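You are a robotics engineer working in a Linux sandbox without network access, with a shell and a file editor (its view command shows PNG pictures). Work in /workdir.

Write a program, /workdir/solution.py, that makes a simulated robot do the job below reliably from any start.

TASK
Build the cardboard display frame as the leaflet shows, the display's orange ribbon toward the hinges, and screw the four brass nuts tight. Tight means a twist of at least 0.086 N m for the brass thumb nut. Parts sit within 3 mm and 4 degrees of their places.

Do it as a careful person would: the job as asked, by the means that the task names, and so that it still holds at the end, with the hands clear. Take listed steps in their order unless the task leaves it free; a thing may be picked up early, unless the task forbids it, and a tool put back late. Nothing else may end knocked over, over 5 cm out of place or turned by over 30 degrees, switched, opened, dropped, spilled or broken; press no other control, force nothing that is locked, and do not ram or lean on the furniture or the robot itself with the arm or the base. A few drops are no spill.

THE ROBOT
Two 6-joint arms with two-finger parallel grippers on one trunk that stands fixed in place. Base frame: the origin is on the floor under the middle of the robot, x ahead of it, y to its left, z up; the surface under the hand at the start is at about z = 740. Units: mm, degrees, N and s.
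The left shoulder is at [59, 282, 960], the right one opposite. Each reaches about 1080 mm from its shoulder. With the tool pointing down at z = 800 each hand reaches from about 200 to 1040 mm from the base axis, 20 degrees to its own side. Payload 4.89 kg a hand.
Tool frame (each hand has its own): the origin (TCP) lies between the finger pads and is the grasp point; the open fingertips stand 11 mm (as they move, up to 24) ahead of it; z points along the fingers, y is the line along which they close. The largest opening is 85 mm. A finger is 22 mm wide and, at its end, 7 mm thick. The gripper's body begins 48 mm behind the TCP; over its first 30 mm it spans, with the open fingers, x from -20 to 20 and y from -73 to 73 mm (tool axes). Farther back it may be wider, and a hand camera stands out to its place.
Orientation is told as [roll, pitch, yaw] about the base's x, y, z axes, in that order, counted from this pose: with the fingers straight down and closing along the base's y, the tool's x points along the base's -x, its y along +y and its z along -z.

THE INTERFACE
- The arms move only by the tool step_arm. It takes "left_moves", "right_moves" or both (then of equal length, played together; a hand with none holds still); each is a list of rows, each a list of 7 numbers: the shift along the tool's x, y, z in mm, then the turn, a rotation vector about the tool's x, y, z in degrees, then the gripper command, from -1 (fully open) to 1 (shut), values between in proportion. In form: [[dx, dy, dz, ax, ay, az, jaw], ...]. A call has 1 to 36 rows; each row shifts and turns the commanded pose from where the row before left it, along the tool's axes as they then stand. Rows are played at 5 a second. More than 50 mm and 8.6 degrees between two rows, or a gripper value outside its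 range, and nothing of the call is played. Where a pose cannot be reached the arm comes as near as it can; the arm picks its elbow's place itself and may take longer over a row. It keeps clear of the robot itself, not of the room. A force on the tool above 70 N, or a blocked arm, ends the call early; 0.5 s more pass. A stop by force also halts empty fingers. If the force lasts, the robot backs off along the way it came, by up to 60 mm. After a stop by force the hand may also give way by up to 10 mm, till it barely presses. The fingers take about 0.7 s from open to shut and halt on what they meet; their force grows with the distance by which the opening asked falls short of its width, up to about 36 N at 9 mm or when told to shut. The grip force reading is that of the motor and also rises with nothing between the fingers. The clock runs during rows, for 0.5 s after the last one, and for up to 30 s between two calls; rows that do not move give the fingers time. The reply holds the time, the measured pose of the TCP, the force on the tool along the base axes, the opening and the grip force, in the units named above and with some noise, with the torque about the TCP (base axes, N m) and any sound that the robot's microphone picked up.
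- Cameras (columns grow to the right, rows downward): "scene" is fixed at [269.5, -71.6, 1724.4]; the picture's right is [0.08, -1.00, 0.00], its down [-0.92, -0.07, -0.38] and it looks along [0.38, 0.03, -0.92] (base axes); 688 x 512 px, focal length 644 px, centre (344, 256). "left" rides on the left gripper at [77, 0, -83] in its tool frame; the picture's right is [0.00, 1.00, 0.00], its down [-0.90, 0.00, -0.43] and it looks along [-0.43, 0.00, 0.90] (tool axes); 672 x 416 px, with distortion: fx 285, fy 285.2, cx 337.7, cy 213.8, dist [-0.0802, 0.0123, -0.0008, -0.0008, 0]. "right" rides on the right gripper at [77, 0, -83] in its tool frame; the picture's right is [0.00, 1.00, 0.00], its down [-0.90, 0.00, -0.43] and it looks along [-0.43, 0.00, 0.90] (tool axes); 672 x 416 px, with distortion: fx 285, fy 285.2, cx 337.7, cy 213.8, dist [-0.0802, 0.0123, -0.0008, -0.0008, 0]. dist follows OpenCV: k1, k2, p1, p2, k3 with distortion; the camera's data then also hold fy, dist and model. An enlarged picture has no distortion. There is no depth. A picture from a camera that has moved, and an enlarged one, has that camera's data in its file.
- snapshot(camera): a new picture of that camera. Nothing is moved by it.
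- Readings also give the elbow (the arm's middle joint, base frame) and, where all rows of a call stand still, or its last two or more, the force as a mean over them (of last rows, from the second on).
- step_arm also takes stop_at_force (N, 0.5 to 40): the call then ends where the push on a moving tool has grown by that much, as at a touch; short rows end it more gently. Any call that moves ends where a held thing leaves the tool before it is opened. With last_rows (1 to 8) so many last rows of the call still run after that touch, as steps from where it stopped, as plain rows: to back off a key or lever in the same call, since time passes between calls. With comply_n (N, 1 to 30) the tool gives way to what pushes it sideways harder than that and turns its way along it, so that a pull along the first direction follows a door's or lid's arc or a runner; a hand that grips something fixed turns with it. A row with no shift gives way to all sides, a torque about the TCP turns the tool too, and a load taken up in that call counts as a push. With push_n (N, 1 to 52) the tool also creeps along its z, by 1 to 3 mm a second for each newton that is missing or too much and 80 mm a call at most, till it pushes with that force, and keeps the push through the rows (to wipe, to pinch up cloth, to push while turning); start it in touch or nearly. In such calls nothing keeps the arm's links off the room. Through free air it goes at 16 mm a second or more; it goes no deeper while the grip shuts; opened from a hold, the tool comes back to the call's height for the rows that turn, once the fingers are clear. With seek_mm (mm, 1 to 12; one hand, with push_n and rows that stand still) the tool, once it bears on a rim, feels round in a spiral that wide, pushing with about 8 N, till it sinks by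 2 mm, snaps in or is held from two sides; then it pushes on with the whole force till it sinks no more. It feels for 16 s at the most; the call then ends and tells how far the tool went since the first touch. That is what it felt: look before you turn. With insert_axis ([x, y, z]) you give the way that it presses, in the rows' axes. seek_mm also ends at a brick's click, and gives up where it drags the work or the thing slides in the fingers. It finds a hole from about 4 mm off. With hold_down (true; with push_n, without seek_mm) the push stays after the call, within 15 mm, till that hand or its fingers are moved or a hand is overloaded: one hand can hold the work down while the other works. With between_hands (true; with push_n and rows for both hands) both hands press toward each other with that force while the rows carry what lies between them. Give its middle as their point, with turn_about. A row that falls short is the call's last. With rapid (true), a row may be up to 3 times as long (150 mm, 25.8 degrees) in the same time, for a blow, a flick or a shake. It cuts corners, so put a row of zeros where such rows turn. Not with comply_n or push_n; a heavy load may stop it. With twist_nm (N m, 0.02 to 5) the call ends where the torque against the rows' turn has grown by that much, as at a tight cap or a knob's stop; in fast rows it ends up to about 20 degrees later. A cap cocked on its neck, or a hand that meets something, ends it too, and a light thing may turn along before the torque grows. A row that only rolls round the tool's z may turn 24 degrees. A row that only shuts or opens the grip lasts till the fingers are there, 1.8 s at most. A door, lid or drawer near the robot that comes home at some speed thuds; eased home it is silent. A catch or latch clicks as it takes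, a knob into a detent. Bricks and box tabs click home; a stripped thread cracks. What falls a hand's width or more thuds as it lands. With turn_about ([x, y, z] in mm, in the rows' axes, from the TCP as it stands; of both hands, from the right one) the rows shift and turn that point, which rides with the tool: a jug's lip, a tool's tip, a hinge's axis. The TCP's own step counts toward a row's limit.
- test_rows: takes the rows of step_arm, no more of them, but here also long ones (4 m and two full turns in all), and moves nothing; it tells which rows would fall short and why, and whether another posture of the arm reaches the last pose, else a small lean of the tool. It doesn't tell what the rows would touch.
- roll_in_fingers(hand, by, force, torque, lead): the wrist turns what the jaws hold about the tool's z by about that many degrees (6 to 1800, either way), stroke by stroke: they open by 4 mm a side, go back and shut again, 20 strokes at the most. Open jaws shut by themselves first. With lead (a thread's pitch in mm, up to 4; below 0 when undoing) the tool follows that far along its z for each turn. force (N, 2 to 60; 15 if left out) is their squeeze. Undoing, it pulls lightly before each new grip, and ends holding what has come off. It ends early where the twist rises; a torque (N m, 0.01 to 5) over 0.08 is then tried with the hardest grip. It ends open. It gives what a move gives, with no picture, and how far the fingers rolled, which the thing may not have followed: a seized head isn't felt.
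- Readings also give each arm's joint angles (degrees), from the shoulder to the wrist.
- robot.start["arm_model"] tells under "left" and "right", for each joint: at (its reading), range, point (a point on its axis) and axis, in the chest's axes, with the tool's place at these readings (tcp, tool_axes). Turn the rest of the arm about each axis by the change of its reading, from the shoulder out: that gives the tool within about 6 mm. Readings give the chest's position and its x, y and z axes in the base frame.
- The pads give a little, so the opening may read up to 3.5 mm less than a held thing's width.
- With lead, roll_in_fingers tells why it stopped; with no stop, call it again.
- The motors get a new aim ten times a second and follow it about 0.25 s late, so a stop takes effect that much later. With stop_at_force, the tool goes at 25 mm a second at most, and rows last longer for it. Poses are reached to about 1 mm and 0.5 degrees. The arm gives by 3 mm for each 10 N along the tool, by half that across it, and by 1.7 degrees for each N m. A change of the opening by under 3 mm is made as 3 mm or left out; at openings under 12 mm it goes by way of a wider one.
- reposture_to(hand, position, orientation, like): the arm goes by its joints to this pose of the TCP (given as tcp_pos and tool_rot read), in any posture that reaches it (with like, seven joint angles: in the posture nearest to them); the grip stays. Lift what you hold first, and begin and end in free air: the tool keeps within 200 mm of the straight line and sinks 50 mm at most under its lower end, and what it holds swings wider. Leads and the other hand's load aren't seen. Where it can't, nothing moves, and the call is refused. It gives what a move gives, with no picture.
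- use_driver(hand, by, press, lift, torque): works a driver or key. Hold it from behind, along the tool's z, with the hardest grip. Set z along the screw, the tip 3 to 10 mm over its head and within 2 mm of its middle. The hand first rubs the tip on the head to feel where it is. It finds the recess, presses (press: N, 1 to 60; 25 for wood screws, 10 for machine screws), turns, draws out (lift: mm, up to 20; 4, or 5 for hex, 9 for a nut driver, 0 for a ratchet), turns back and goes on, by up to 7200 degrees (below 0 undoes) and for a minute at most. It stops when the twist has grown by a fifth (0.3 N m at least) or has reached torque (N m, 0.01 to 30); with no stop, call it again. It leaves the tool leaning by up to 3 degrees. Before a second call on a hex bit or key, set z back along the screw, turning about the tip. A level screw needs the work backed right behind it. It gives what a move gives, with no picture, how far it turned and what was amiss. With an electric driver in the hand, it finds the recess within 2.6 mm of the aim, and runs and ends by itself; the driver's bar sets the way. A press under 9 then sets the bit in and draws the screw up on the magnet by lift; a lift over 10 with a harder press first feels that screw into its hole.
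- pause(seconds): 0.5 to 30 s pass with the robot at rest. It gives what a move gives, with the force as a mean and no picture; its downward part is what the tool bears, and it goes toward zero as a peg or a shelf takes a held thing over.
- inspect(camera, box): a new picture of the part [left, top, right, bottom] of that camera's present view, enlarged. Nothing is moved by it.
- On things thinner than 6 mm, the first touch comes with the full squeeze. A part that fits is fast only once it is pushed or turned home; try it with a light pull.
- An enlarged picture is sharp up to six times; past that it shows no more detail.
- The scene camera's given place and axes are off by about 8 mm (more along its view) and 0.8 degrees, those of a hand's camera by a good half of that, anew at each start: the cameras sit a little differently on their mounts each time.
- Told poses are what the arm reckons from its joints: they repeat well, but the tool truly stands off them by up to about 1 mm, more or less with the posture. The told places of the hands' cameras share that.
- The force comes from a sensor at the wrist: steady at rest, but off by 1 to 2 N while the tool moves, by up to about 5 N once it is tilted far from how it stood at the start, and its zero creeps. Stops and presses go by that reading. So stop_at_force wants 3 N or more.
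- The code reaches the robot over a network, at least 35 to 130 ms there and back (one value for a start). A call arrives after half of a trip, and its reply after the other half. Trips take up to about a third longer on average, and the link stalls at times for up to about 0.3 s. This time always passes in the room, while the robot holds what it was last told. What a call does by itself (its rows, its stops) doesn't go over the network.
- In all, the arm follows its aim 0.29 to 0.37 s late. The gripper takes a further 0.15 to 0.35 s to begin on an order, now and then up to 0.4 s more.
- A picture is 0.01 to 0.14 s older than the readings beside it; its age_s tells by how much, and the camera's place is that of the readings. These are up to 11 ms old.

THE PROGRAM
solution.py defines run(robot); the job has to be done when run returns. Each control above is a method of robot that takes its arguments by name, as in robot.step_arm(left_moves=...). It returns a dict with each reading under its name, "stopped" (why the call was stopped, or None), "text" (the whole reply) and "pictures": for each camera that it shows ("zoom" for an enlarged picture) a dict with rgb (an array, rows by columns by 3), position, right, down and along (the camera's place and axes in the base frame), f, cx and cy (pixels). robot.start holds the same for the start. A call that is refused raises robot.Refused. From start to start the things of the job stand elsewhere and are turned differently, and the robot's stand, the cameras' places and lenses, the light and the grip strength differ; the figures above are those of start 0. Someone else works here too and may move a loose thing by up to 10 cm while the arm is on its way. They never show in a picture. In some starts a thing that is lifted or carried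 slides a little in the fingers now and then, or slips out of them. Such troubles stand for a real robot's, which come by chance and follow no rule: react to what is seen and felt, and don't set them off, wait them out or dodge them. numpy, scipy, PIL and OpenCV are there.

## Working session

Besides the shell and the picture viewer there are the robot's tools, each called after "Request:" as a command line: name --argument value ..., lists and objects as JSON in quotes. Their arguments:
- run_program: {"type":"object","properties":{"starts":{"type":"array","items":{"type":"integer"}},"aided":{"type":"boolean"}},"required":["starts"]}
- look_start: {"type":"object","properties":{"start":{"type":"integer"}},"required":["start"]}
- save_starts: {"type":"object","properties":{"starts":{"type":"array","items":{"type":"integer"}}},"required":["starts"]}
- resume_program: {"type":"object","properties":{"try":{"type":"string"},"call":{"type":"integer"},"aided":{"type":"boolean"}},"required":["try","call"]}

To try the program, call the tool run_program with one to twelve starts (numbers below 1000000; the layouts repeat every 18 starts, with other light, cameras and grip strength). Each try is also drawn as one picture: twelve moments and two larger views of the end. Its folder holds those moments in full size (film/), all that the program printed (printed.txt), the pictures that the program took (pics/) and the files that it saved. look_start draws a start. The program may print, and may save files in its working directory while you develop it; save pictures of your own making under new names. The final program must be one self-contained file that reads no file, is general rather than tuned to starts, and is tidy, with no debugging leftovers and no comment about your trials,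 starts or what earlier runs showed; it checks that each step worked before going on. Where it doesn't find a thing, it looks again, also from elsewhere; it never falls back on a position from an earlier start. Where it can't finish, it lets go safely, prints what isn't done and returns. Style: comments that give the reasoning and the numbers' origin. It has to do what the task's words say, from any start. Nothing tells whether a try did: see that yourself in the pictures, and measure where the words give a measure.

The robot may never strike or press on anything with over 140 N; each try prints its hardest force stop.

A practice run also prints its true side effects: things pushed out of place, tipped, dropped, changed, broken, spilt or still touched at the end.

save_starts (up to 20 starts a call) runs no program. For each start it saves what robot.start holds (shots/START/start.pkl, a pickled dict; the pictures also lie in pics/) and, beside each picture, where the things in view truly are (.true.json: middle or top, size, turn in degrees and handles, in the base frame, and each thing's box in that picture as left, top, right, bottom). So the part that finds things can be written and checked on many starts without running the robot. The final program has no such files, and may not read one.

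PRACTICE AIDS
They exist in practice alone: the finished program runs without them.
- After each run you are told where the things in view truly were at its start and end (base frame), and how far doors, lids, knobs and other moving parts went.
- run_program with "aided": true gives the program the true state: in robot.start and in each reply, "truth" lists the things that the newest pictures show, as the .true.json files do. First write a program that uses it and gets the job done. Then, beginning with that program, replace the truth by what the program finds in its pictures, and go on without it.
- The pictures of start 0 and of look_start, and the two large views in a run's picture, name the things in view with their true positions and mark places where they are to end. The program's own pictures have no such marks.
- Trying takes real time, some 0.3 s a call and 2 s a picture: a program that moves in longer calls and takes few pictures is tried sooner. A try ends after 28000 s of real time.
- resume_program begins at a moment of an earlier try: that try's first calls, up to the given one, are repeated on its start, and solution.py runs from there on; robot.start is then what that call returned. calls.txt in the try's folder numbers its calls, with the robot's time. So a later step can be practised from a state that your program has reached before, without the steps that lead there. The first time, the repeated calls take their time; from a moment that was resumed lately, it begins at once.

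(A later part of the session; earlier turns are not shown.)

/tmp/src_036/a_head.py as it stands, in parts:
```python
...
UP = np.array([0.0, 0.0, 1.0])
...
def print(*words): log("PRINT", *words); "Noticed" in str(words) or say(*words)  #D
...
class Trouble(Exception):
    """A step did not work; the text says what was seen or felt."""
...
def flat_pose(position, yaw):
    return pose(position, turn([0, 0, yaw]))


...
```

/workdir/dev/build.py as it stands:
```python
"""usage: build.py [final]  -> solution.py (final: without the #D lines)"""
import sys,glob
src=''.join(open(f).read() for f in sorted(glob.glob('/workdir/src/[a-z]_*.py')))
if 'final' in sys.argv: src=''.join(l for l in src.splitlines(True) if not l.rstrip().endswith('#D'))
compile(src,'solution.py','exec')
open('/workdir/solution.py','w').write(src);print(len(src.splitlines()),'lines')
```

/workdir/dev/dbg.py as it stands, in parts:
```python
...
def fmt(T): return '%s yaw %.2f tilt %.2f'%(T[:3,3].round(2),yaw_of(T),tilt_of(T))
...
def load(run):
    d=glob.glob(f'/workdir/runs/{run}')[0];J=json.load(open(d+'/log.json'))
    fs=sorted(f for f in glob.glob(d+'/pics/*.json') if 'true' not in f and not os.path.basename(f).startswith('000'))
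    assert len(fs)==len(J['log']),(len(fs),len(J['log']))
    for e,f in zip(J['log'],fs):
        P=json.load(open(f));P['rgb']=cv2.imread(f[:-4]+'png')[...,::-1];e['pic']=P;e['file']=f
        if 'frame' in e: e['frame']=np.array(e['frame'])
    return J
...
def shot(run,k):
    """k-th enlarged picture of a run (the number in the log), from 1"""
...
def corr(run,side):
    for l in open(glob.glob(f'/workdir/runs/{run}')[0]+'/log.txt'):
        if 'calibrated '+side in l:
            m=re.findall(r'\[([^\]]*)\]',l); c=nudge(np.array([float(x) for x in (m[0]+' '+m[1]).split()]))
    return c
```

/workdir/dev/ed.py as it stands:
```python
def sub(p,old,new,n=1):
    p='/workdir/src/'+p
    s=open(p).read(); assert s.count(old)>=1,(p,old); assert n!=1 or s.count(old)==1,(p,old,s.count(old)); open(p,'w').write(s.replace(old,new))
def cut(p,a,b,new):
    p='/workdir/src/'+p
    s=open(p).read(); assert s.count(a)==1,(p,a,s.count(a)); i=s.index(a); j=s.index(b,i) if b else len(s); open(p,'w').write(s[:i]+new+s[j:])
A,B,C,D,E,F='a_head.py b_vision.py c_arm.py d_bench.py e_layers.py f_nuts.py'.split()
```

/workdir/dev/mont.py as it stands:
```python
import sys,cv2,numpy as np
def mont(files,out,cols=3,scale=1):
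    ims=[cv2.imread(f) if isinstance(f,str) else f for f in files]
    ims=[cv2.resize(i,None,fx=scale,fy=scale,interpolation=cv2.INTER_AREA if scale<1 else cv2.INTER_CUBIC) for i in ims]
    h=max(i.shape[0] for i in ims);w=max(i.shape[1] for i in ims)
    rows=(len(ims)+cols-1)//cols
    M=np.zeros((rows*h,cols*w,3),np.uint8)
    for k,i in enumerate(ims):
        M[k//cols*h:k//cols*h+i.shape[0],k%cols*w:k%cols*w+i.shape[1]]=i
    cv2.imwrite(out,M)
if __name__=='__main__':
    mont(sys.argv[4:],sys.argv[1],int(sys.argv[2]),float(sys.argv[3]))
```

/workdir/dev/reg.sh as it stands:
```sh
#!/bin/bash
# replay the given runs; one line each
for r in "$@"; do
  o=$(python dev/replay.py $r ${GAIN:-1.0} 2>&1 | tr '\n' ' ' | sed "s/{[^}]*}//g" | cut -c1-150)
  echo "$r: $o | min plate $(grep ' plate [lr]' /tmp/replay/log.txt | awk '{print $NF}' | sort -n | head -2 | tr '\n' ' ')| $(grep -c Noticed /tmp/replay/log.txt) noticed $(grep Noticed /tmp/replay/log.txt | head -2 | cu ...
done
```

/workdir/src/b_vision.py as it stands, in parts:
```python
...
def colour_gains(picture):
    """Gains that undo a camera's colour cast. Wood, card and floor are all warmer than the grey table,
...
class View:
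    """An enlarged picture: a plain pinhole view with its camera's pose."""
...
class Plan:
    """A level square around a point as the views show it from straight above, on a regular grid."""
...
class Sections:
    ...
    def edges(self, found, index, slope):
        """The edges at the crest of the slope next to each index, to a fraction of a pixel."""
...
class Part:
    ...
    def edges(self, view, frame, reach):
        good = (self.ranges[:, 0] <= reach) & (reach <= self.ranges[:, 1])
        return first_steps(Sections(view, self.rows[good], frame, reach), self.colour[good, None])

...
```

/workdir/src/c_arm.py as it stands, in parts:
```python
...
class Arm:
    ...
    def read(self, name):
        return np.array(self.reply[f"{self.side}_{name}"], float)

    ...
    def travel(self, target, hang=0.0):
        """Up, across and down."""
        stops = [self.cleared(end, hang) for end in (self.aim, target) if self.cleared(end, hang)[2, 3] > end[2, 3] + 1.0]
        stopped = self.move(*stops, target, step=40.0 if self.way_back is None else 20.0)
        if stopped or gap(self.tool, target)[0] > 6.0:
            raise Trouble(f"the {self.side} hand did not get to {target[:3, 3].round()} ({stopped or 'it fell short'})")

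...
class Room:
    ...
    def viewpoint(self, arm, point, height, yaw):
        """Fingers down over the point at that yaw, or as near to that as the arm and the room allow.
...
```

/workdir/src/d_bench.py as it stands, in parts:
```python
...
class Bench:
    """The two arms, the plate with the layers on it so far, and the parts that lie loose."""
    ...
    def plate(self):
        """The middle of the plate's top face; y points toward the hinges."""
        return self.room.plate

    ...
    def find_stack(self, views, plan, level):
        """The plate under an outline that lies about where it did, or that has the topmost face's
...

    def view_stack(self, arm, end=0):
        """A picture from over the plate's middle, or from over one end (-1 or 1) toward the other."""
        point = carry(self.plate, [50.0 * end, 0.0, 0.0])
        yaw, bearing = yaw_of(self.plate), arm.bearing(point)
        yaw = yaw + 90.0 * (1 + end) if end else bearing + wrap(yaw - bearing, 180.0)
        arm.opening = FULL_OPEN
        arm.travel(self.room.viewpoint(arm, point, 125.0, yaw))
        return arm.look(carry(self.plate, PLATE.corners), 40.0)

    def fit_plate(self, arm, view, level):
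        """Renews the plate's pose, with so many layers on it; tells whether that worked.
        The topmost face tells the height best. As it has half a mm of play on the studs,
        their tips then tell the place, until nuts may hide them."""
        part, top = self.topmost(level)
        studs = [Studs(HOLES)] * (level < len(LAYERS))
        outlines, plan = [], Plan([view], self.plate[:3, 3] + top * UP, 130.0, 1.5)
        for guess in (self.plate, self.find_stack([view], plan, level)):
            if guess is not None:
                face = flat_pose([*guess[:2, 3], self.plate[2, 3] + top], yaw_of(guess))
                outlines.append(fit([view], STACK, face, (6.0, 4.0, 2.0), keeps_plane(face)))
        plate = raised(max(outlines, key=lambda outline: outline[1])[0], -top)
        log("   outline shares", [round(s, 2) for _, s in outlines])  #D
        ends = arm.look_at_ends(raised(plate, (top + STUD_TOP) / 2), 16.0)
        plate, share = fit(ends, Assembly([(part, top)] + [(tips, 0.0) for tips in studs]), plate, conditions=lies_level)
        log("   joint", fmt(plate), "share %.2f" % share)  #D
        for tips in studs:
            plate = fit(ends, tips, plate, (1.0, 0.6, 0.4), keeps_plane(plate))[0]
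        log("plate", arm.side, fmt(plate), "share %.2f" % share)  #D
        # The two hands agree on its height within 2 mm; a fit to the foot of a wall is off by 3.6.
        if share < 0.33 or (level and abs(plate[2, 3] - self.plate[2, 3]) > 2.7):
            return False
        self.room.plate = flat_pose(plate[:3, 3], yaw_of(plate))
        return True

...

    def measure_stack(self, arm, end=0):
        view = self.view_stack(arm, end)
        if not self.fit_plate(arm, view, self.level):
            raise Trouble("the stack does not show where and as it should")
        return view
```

View /workdir/view/a.png

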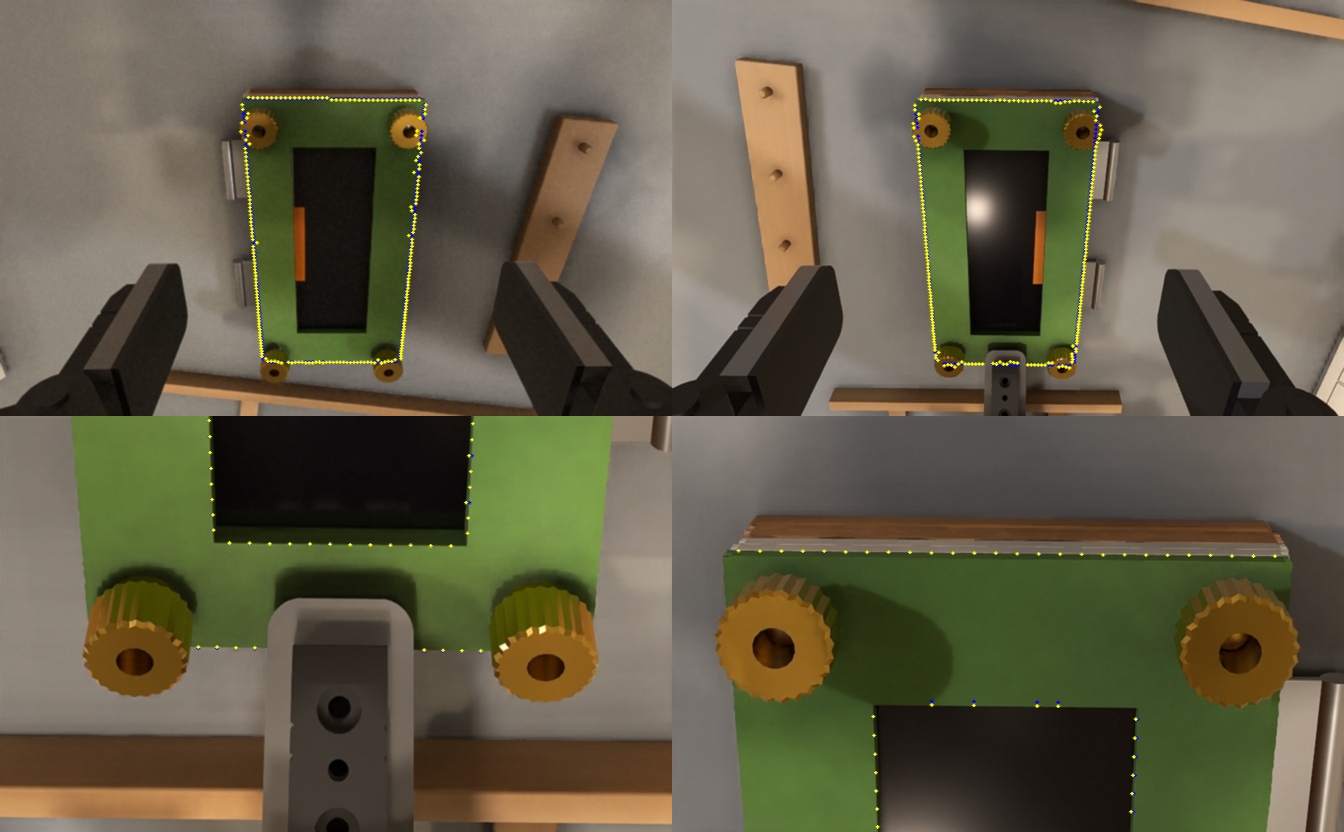

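```bash
cd /workdir; grep " plate \(left\|right\)" runs/0[34]*/log.txt | awk '$NF<0.40' | cut -c1-140; cat > dev/t11.py <<'EOF'
exec(open('/workdir/dev/dbg.py').read())
run='044_start301'
def V(run,k,side):
    f=f'/workdir/runs/{run}/pics/000_{side}.json'; P=json.load(open(f)); P['rgb']=cv2.imread(f[:-4]+'png')[...,::-1]
    return View(shot(run,k),colour_gains(P),corr(run,side))
class R: pass
b=Bench.__new__(Bench); b.room=R(); b.room.plate=flat_pose([636,5,746.7],-39.2); b.level=6
for k in (176,188):
    v=V(run,k,'right')
    plan=Plan([v], b.plate[:3, 3] + 18 * UP, 130.0, 1.5)
    print(fmt(b.find_stack([v],plan,6)))
EOF
python dev/t11.py
```

```text
runs/030_start106/log.txt:88/26 plate left [631.35   8.19 746.  ] yaw -45.93 tilt 0.00 share 0.00
runs/030_start106/log.txt:112/37 plate left [631.35   8.19 746.  ] yaw -45.93 tilt 0.00 share 0.00
runs/030_start133/log.txt:204/75 plate left [723.57  25.96 746.15] yaw -37.26 tilt 0.00 share 0.29
runs/031_start1/log.txt:726/197 plate right [663.73  27.28 747.93] yaw -30.28 tilt 0.11 share 0.00
runs/031_start1/log.txt:925/222 plate right [663.09  25.67 748.39] yaw -31.92 tilt 0.09 share 0.00
runs/031_start1/log.txt:955/235 plate right [663.14  25.63 748.5 ] yaw -31.95 tilt 0.07 share 0.00
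runs/031_start1/log.txt:1034/256 plate left [659.79  26.35 747.85] yaw -32.41 tilt 0.10 share 0.00
runs/031_start1/log.txt:1179/273 plate left [660.68  26.36 748.48] yaw -32.19 tilt 0.05 share 0.00
runs/031_start1/log.txt:1211/286 plate left [660.67  26.46 748.4 ] yaw -32.16 tilt 0.06 share 0.00
runs/031_start1/log.txt:1229/296 plate left [660.68  26.57 747.85] yaw -32.12 tilt 0.10 share 0.00
runs/031_start10/log.txt:854/217 plate left [726.05  23.44 749.4 ] yaw -45.78 tilt 0.10 share 0.00
runs/031_start10/log.txt:869/227 plate left [725.75  23.52 749.44] yaw -45.77 tilt 0.09 share 0.00
runs/031_start10/log.txt:883/237 plate left [725.93  23.68 749.46] yaw -45.79 tilt 0.09 share 0.00
runs/031_start10/log.txt:898/247 plate left [725.59  23.46 749.59] yaw -45.79 tilt 0.09 share 0.00
runs/031_start102/log.txt:642/195 plate right [636.34  25.21 749.19] yaw -43.80 tilt 0.03 share 0.00
runs/031_start102/log.txt:881/227 plate left [650.76  10.78 748.87] yaw -44.41 tilt 0.05 share 0.00
runs/031_start102/log.txt:899/237 plate left [650.87  10.81 748.62] yaw -44.36 tilt 0.09 share 0.00
runs/031_start102/log.txt:925/250 plate left [650.73  10.99 749.1 ] yaw -44.34 tilt 0.05 share 0.00
runs/031_start102/log.txt:955/263 plate left [651.07  10.93 749.2 ] yaw -44.29 tilt 0.03 share 0.00
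runs/031_start107/log.txt:1637/710 plate left [680.61  38.4  748.61] yaw -47.04 tilt 0.05 share 0.00
runs/031_start107/log.txt:1767/731 plate left [681.97  38.18 748.44] yaw -46.98 tilt 0.05 share 0.00
runs/031_start107/log.txt:1796/744 plate left [682.21  37.98 748.55] yaw -46.95 tilt 0.05 share 0.00
runs/031_start107/log.txt:1919/761 plate left [682.2   38.18 748.59] yaw -46.56 tilt 0.04 share 0.00
runs/031_start6/log.txt:312/101 plate left [694.31 -16.21 748.73] yaw -52.12 tilt 0.09 share 0.00
runs/031_start6/log.txt:346/114 plate left [694.13 -16.31 748.67] yaw -52.11 tilt 0.10 share 0.00
runs/031_start6/log.txt:380/127 plate left [694.25 -16.   748.63] yaw -52.12 tilt 0.10 share 0.00
runs/031_start6/log.txt:414/140 plate left [694.15 -16.28 748.86] yaw -52.12 tilt 0.09 share 0.00
runs/031_start6/log.txt:831/236 plate right [694.81 -21.92 747.6 ] yaw -54.85 tilt 0.09 share 0.00
runs/031_start6/log.txt:1165/272 plate left [692.55 -19.84 749.02] yaw -55.05 tilt 0.03 share 0.00
runs/031_start6/log.txt:1196/285 plate left [692.4  -19.57 748.96] yaw -55.02 tilt 0.06 share 0.00
runs/033_start107/log.txt:256/88 plate right [669.83  24.73 747.11] yaw -44.28 tilt 0.00 share 0.24
runs/034_start207/log.txt:1169/17 plate left [686.3  131.77 746.88] yaw -38.91 tilt 0.00 share 0.39
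runs/036_start216/log.txt:228/76 plate right [602.94  54.05 747.02] yaw -45.75 tilt 0.00 share 0.35
runs/036_start221/log.txt:180/76 plate left [476.69 296.2  745.59] yaw -135.13 tilt 0.00 share 0.08
runs/036_start221/log.txt:236/103 plate left [473.6  292.83 745.35] yaw -135.15 tilt 0.00 share 0.07
runs/036_start221/log.txt:290/130 plate left [475.82 295.8  745.84] yaw -135.10 tilt 0.00 share 0.05
runs/036_start221/log.txt:347/157 plate left [474.51 293.84 745.51] yaw -135.12 tilt 0.00 share 0.06
runs/036_start221/log.txt:402/184 plate left [475.04 292.55 746.53] yaw -136.80 tilt 0.00 share 0.08
runs/036_start221/log.txt:457/211 plate left [474.6  292.55 746.81] yaw -136.77 tilt 0.00 share 0.08
runs/036_start221/log.txt:512/238 plate left [476.52 296.   745.63] yaw -135.14 tilt 0.00 share 0.07
runs/044_start301/log.txt:625/178 plate right [619.37  18.07 746.99] yaw -39.52 tilt 0.00 share 0.14
runs/044_start301/log.txt:870/212 plate left [635.85   5.59 747.03] yaw -39.21 tilt 0.00 share 0.39
runs/044_start301/log.txt:972/220 plate left [636.64   6.39 747.18] yaw -39.51 tilt 0.00 share 0.39
[637.15   3.5  748.35] yaw -39.54 tilt 0.12
[637.27   3.49 748.29] yaw -39.58 tilt 0.13
```

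```bash
cd /workdir; grep -B8 -A6 "204/75 plate left" runs/030_start133/log.txt | cut -c1-170; echo; grep -B8 -A8 "256/88 plate right" runs/033_start107/log.txt | cut -c1-170; echo;  grep -B8 -A8 "228/76 plate right" runs/036_start216/log.txt | cut -c1-170
```

```text
191/65    hover [[-0.52, 1.38], [-0.26, 1.38], [-0.53, 0.71], [-0.26, 0.71]]
191/65    stop left 192.7 stopped in row 4 (left hand): the force on the tool changed by as much as was asked; the commanded pose now li [-0.2  0.1 -0.4]
193/65    lowered: touched True short 5.7 entered 20.8 [[-0.3, 0.92], [-0.03, 0.92], [-0.3, 0.25], [-0.04, 0.25]]
195/68    held [ 0.71  0.03 12.92] yaw 179.96 tilt 179.88 share 0.92 w 48.1 17.5 sharp-rough [-0.04 -0.02  0.06] [-0.1   0.04 -0.01]
197/68    hover [[-0.19, 0.21], [-0.34, 0.21], [-0.19, 0.59], [-0.34, 0.59]]
198/68    lowered: touched False short 2.4 entered 24.1 [[-0.21, 0.07], [-0.36, 0.07], [-0.21, 0.45], [-0.36, 0.45]]
204/73    joint [724.03  25.69 746.13] yaw -37.35 tilt 0.01 share 0.29
204/75    joint [723.92  25.6  746.15] yaw -37.26 tilt 0.01 share 0.29
204/75 plate left [723.57  25.96 746.15] yaw -37.26 tilt 0.00 share 0.29
204/75 PRINT Noticed: the stack does not show where and as it should.
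204/75 TROUBLE in check
213/80    joint [725.41  27.51 746.19] yaw -37.49 tilt 0.00 share 0.66
213/80 plate left [725.37  27.5  746.19] yaw -37.50 tilt 0.01 share 0.66
213/80 check display [[-0.22, 0.3, -0.31], [-0.41, 0.3, -0.33], [-0.22, 0.79, -0.33], [-0.41, 0.79, -0.35]] True
218/89 overview plate [708.2   21.77 753.94] yaw -37.80 tilt 0.01

239/80    hover [[0.36, 0.39], [-0.15, 0.39], [0.35, 1.39], [-0.15, 1.38]]
241/80    lowered: touched False short -0.1 entered 13.3 [[0.58, 0.32], [0.08, 0.32], [0.57, 1.31], [0.07, 1.31]]
247/83    outline shares [np.float64(0.89), np.float64(0.74)]
247/85    joint [680.14  36.62 745.98] yaw -44.13 tilt 0.01 share 0.76
247/85 plate left [680.43  36.48 745.98] yaw -44.22 tilt 0.01 share 0.76
247/85 check white frame [[-0.27, -0.28, -0.07], [-0.46, -0.28, -0.05], [-0.27, 0.11, 0.12], [-0.46, 0.11, 0.14]] True
256/86    outline shares [np.float64(0.66), np.float64(0.7)]
256/88    joint [669.83  24.73 747.11] yaw -44.28 tilt 0.00 share 0.24
256/88 plate right [669.83  24.73 747.11] yaw -44.28 tilt 0.00 share 0.24
256/88 PRINT Noticed: the stack does not show where and as it should.
256/88 TROUBLE in bring
264/91 check: absent white frame
268/100 overview plate [675.85  34.16 740.74] yaw -44.23 tilt 0.26
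268/100 survey {'brown spacer': [], 'display': [], 'white frame': [array([ 797., -114.])], 'green bezel': [array([641., 273.])]}
275/101    outline shares [np.float64(0.66), np.float64(0.72)]
275/103    joint [680.48  35.28 746.97] yaw -44.34 tilt 0.01 share 0.78
275/103 plate right [680.76  35.13 746.97] yaw -44.42 tilt 0.01 share 0.78

210/68    stop right 211.8 stopped in row 4 (right hand): the force on the tool changed by as much as was asked; the commanded pose now l [ 1.1 -0.8  0.1]
212/68    lowered: touched True short 0.2 entered 26.3 [[-0.59, 0.06], [-0.42, 0.06], [-0.59, -0.37], [-0.42, -0.37]]
214/69       follow share 0.97
214/71    held [ 0.63 -0.07 14.87] yaw -0.03 tilt 179.62 w 48.0 17.8 sharp-rough [0.13 0.02 0.25] [-0.05 -0.11 -0.  ]
216/71    hover [[0.6, -0.73], [0.36, -0.73], [0.6, -0.13], [0.36, -0.13]]
218/71    lowered: touched False short 2.3 entered 24.2 [[-0.03, -0.16], [-0.19, -0.17], [-0.04, 0.23], [-0.19, 0.23]]
228/74    outline shares [np.float64(0.93), np.float64(0.95)]
228/76    joint [603.34  53.67 747.02] yaw -45.82 tilt 0.01 share 0.35
228/76 plate right [602.94  54.05 747.02] yaw -45.75 tilt 0.00 share 0.35
228/76 check display [[0.76, -0.8, -1.03], [0.55, -0.8, -1.02], [0.76, -0.28, -0.8], [0.55, -0.28, -0.79]] True
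237/77    outline shares [np.float64(0.95), np.float64(0.95)]
237/79    joint [603.17  53.88 747.75] yaw -45.77 tilt 0.02 share 0.41
237/79 plate left [603.08  53.97 747.75] yaw -45.75 tilt 0.00 share 0.41
241/80 sighted white frame [495.79 197.62 754.46] yaw 135.98 tilt 1.09
244/81       follow share 0.96
244/81    over left [495.41 197.86 754.53] yaw 136.06 tilt 0.81 grasp [-0.    0.    5.73] yaw -0.00 tilt 180.00
253/82       follow share 0.70
```

```bash
cd /workdir; for p in "display" "brown spacer" "white frame" "green bezel"; do echo $p: $(grep -h -B1 " check $p" runs/04[456]_*/log.txt | grep " plate " | awk '{print $NF}' | sort -n | head -12); done; echo all: $(grep -h " plate \(left\|right\)" runs/04[456]_*/log.txt | awk '{print $NF}' | sort -n | awk 'NR%15==1' | head -30)
```

```text
display: 0.46 0.51 0.53 0.55 0.56 0.58 0.60 0.60 0.62 0.62 0.62 0.62
brown spacer: 0.56 0.59 0.62 0.63 0.63 0.65 0.65 0.65 0.66 0.66 0.66 0.69
white frame: 0.58 0.61 0.64 0.65 0.65 0.65 0.68 0.68 0.68 0.68 0.69 0.69
green bezel: 0.77 0.78 0.79 0.80 0.80 0.81 0.81 0.81 0.81 0.82 0.82 0.83
all: 0.14 0.47 0.48 0.48 0.49 0.49 0.49 0.50 0.51 0.51 0.52 0.54 0.55 0.55 0.56 0.56 0.57 0.57 0.58 0.58 0.58 0.59 0.59 0.60 0.61 0.62 0.62 0.63 0.64 0.64
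```

```bash
cd /workdir; cat > /tmp/e.py <<'EOF'
exec(open('/workdir/dev/ed.py').read())
sub(D,'''    def view_stack(self, arm, end=0):''','''    def view_stack(self, arm, end=0, swing=0.0):''')
sub(D,'''        arm.travel(self.room.viewpoint(arm, point, 125.0, yaw))
''','''        arm.travel(self.room.viewpoint(arm, point, 125.0, yaw + swing))
''')
sub(D,'''        # The two hands agree on its height within 2 mm; a fit to the foot of a wall is off by 3.6.
        if share < 0.33 or (level and abs(plate[2, 3] - self.plate[2, 3]) > 2.7):
''','''        # Nuts and a holding finger can hide half of the edges. The two hands agree on the
        # height within 2 mm; a fit to the foot of a wall is off by 3.6.
        if share < (0.33 if studs else 0.27) or (level and abs(plate[2, 3] - self.plate[2, 3]) > 2.7):
''')
cut(D,'''    def measure_stack(self, arm, end=0):''',None,'''    def measure_stack(self, arm, end=0):
        """Renews the plate's pose and gives the view of it. Turning the hand moves its shadow and the glare."""
        for swing in (0.0, 30.0, -30.0):
            view = self.view_stack(arm, end, swing)
            if self.fit_plate(arm, view, self.level):
                return view
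        raise Trouble("the stack does not show where and as it should")

''')
EOF
python /tmp/e.py; python dev/build.py; python dev/names.py | grep -v "unused local"; bash dev/reg.sh 046_start402 046_start409 045_start317
```

```text
1818 lines
unused globals {'run'}
max line 138
046_start402: The frame is built and its four nuts are tight. took 34 s  | min plate 0.48 0.49 | 0 noticed 
046_start409: The frame is built and its four nuts are tight. took 39 s  | min plate 0.41 0.41 | 2 noticed 485/163 PRINT Noticed: the left hand cannot get a view of [925. 220. 7 516/180 PRINT Noticed: the nut is no longer where it was seen. 
045_start317: The display is not to be seen; it may lie under another part. The frame is built and its four nuts are tight. took 71 s  | min plate 0.49 0.49 | 1 noticed 243/92 PRINT Noticed: stopped in row 1 (left hand): the held thing lef 
```

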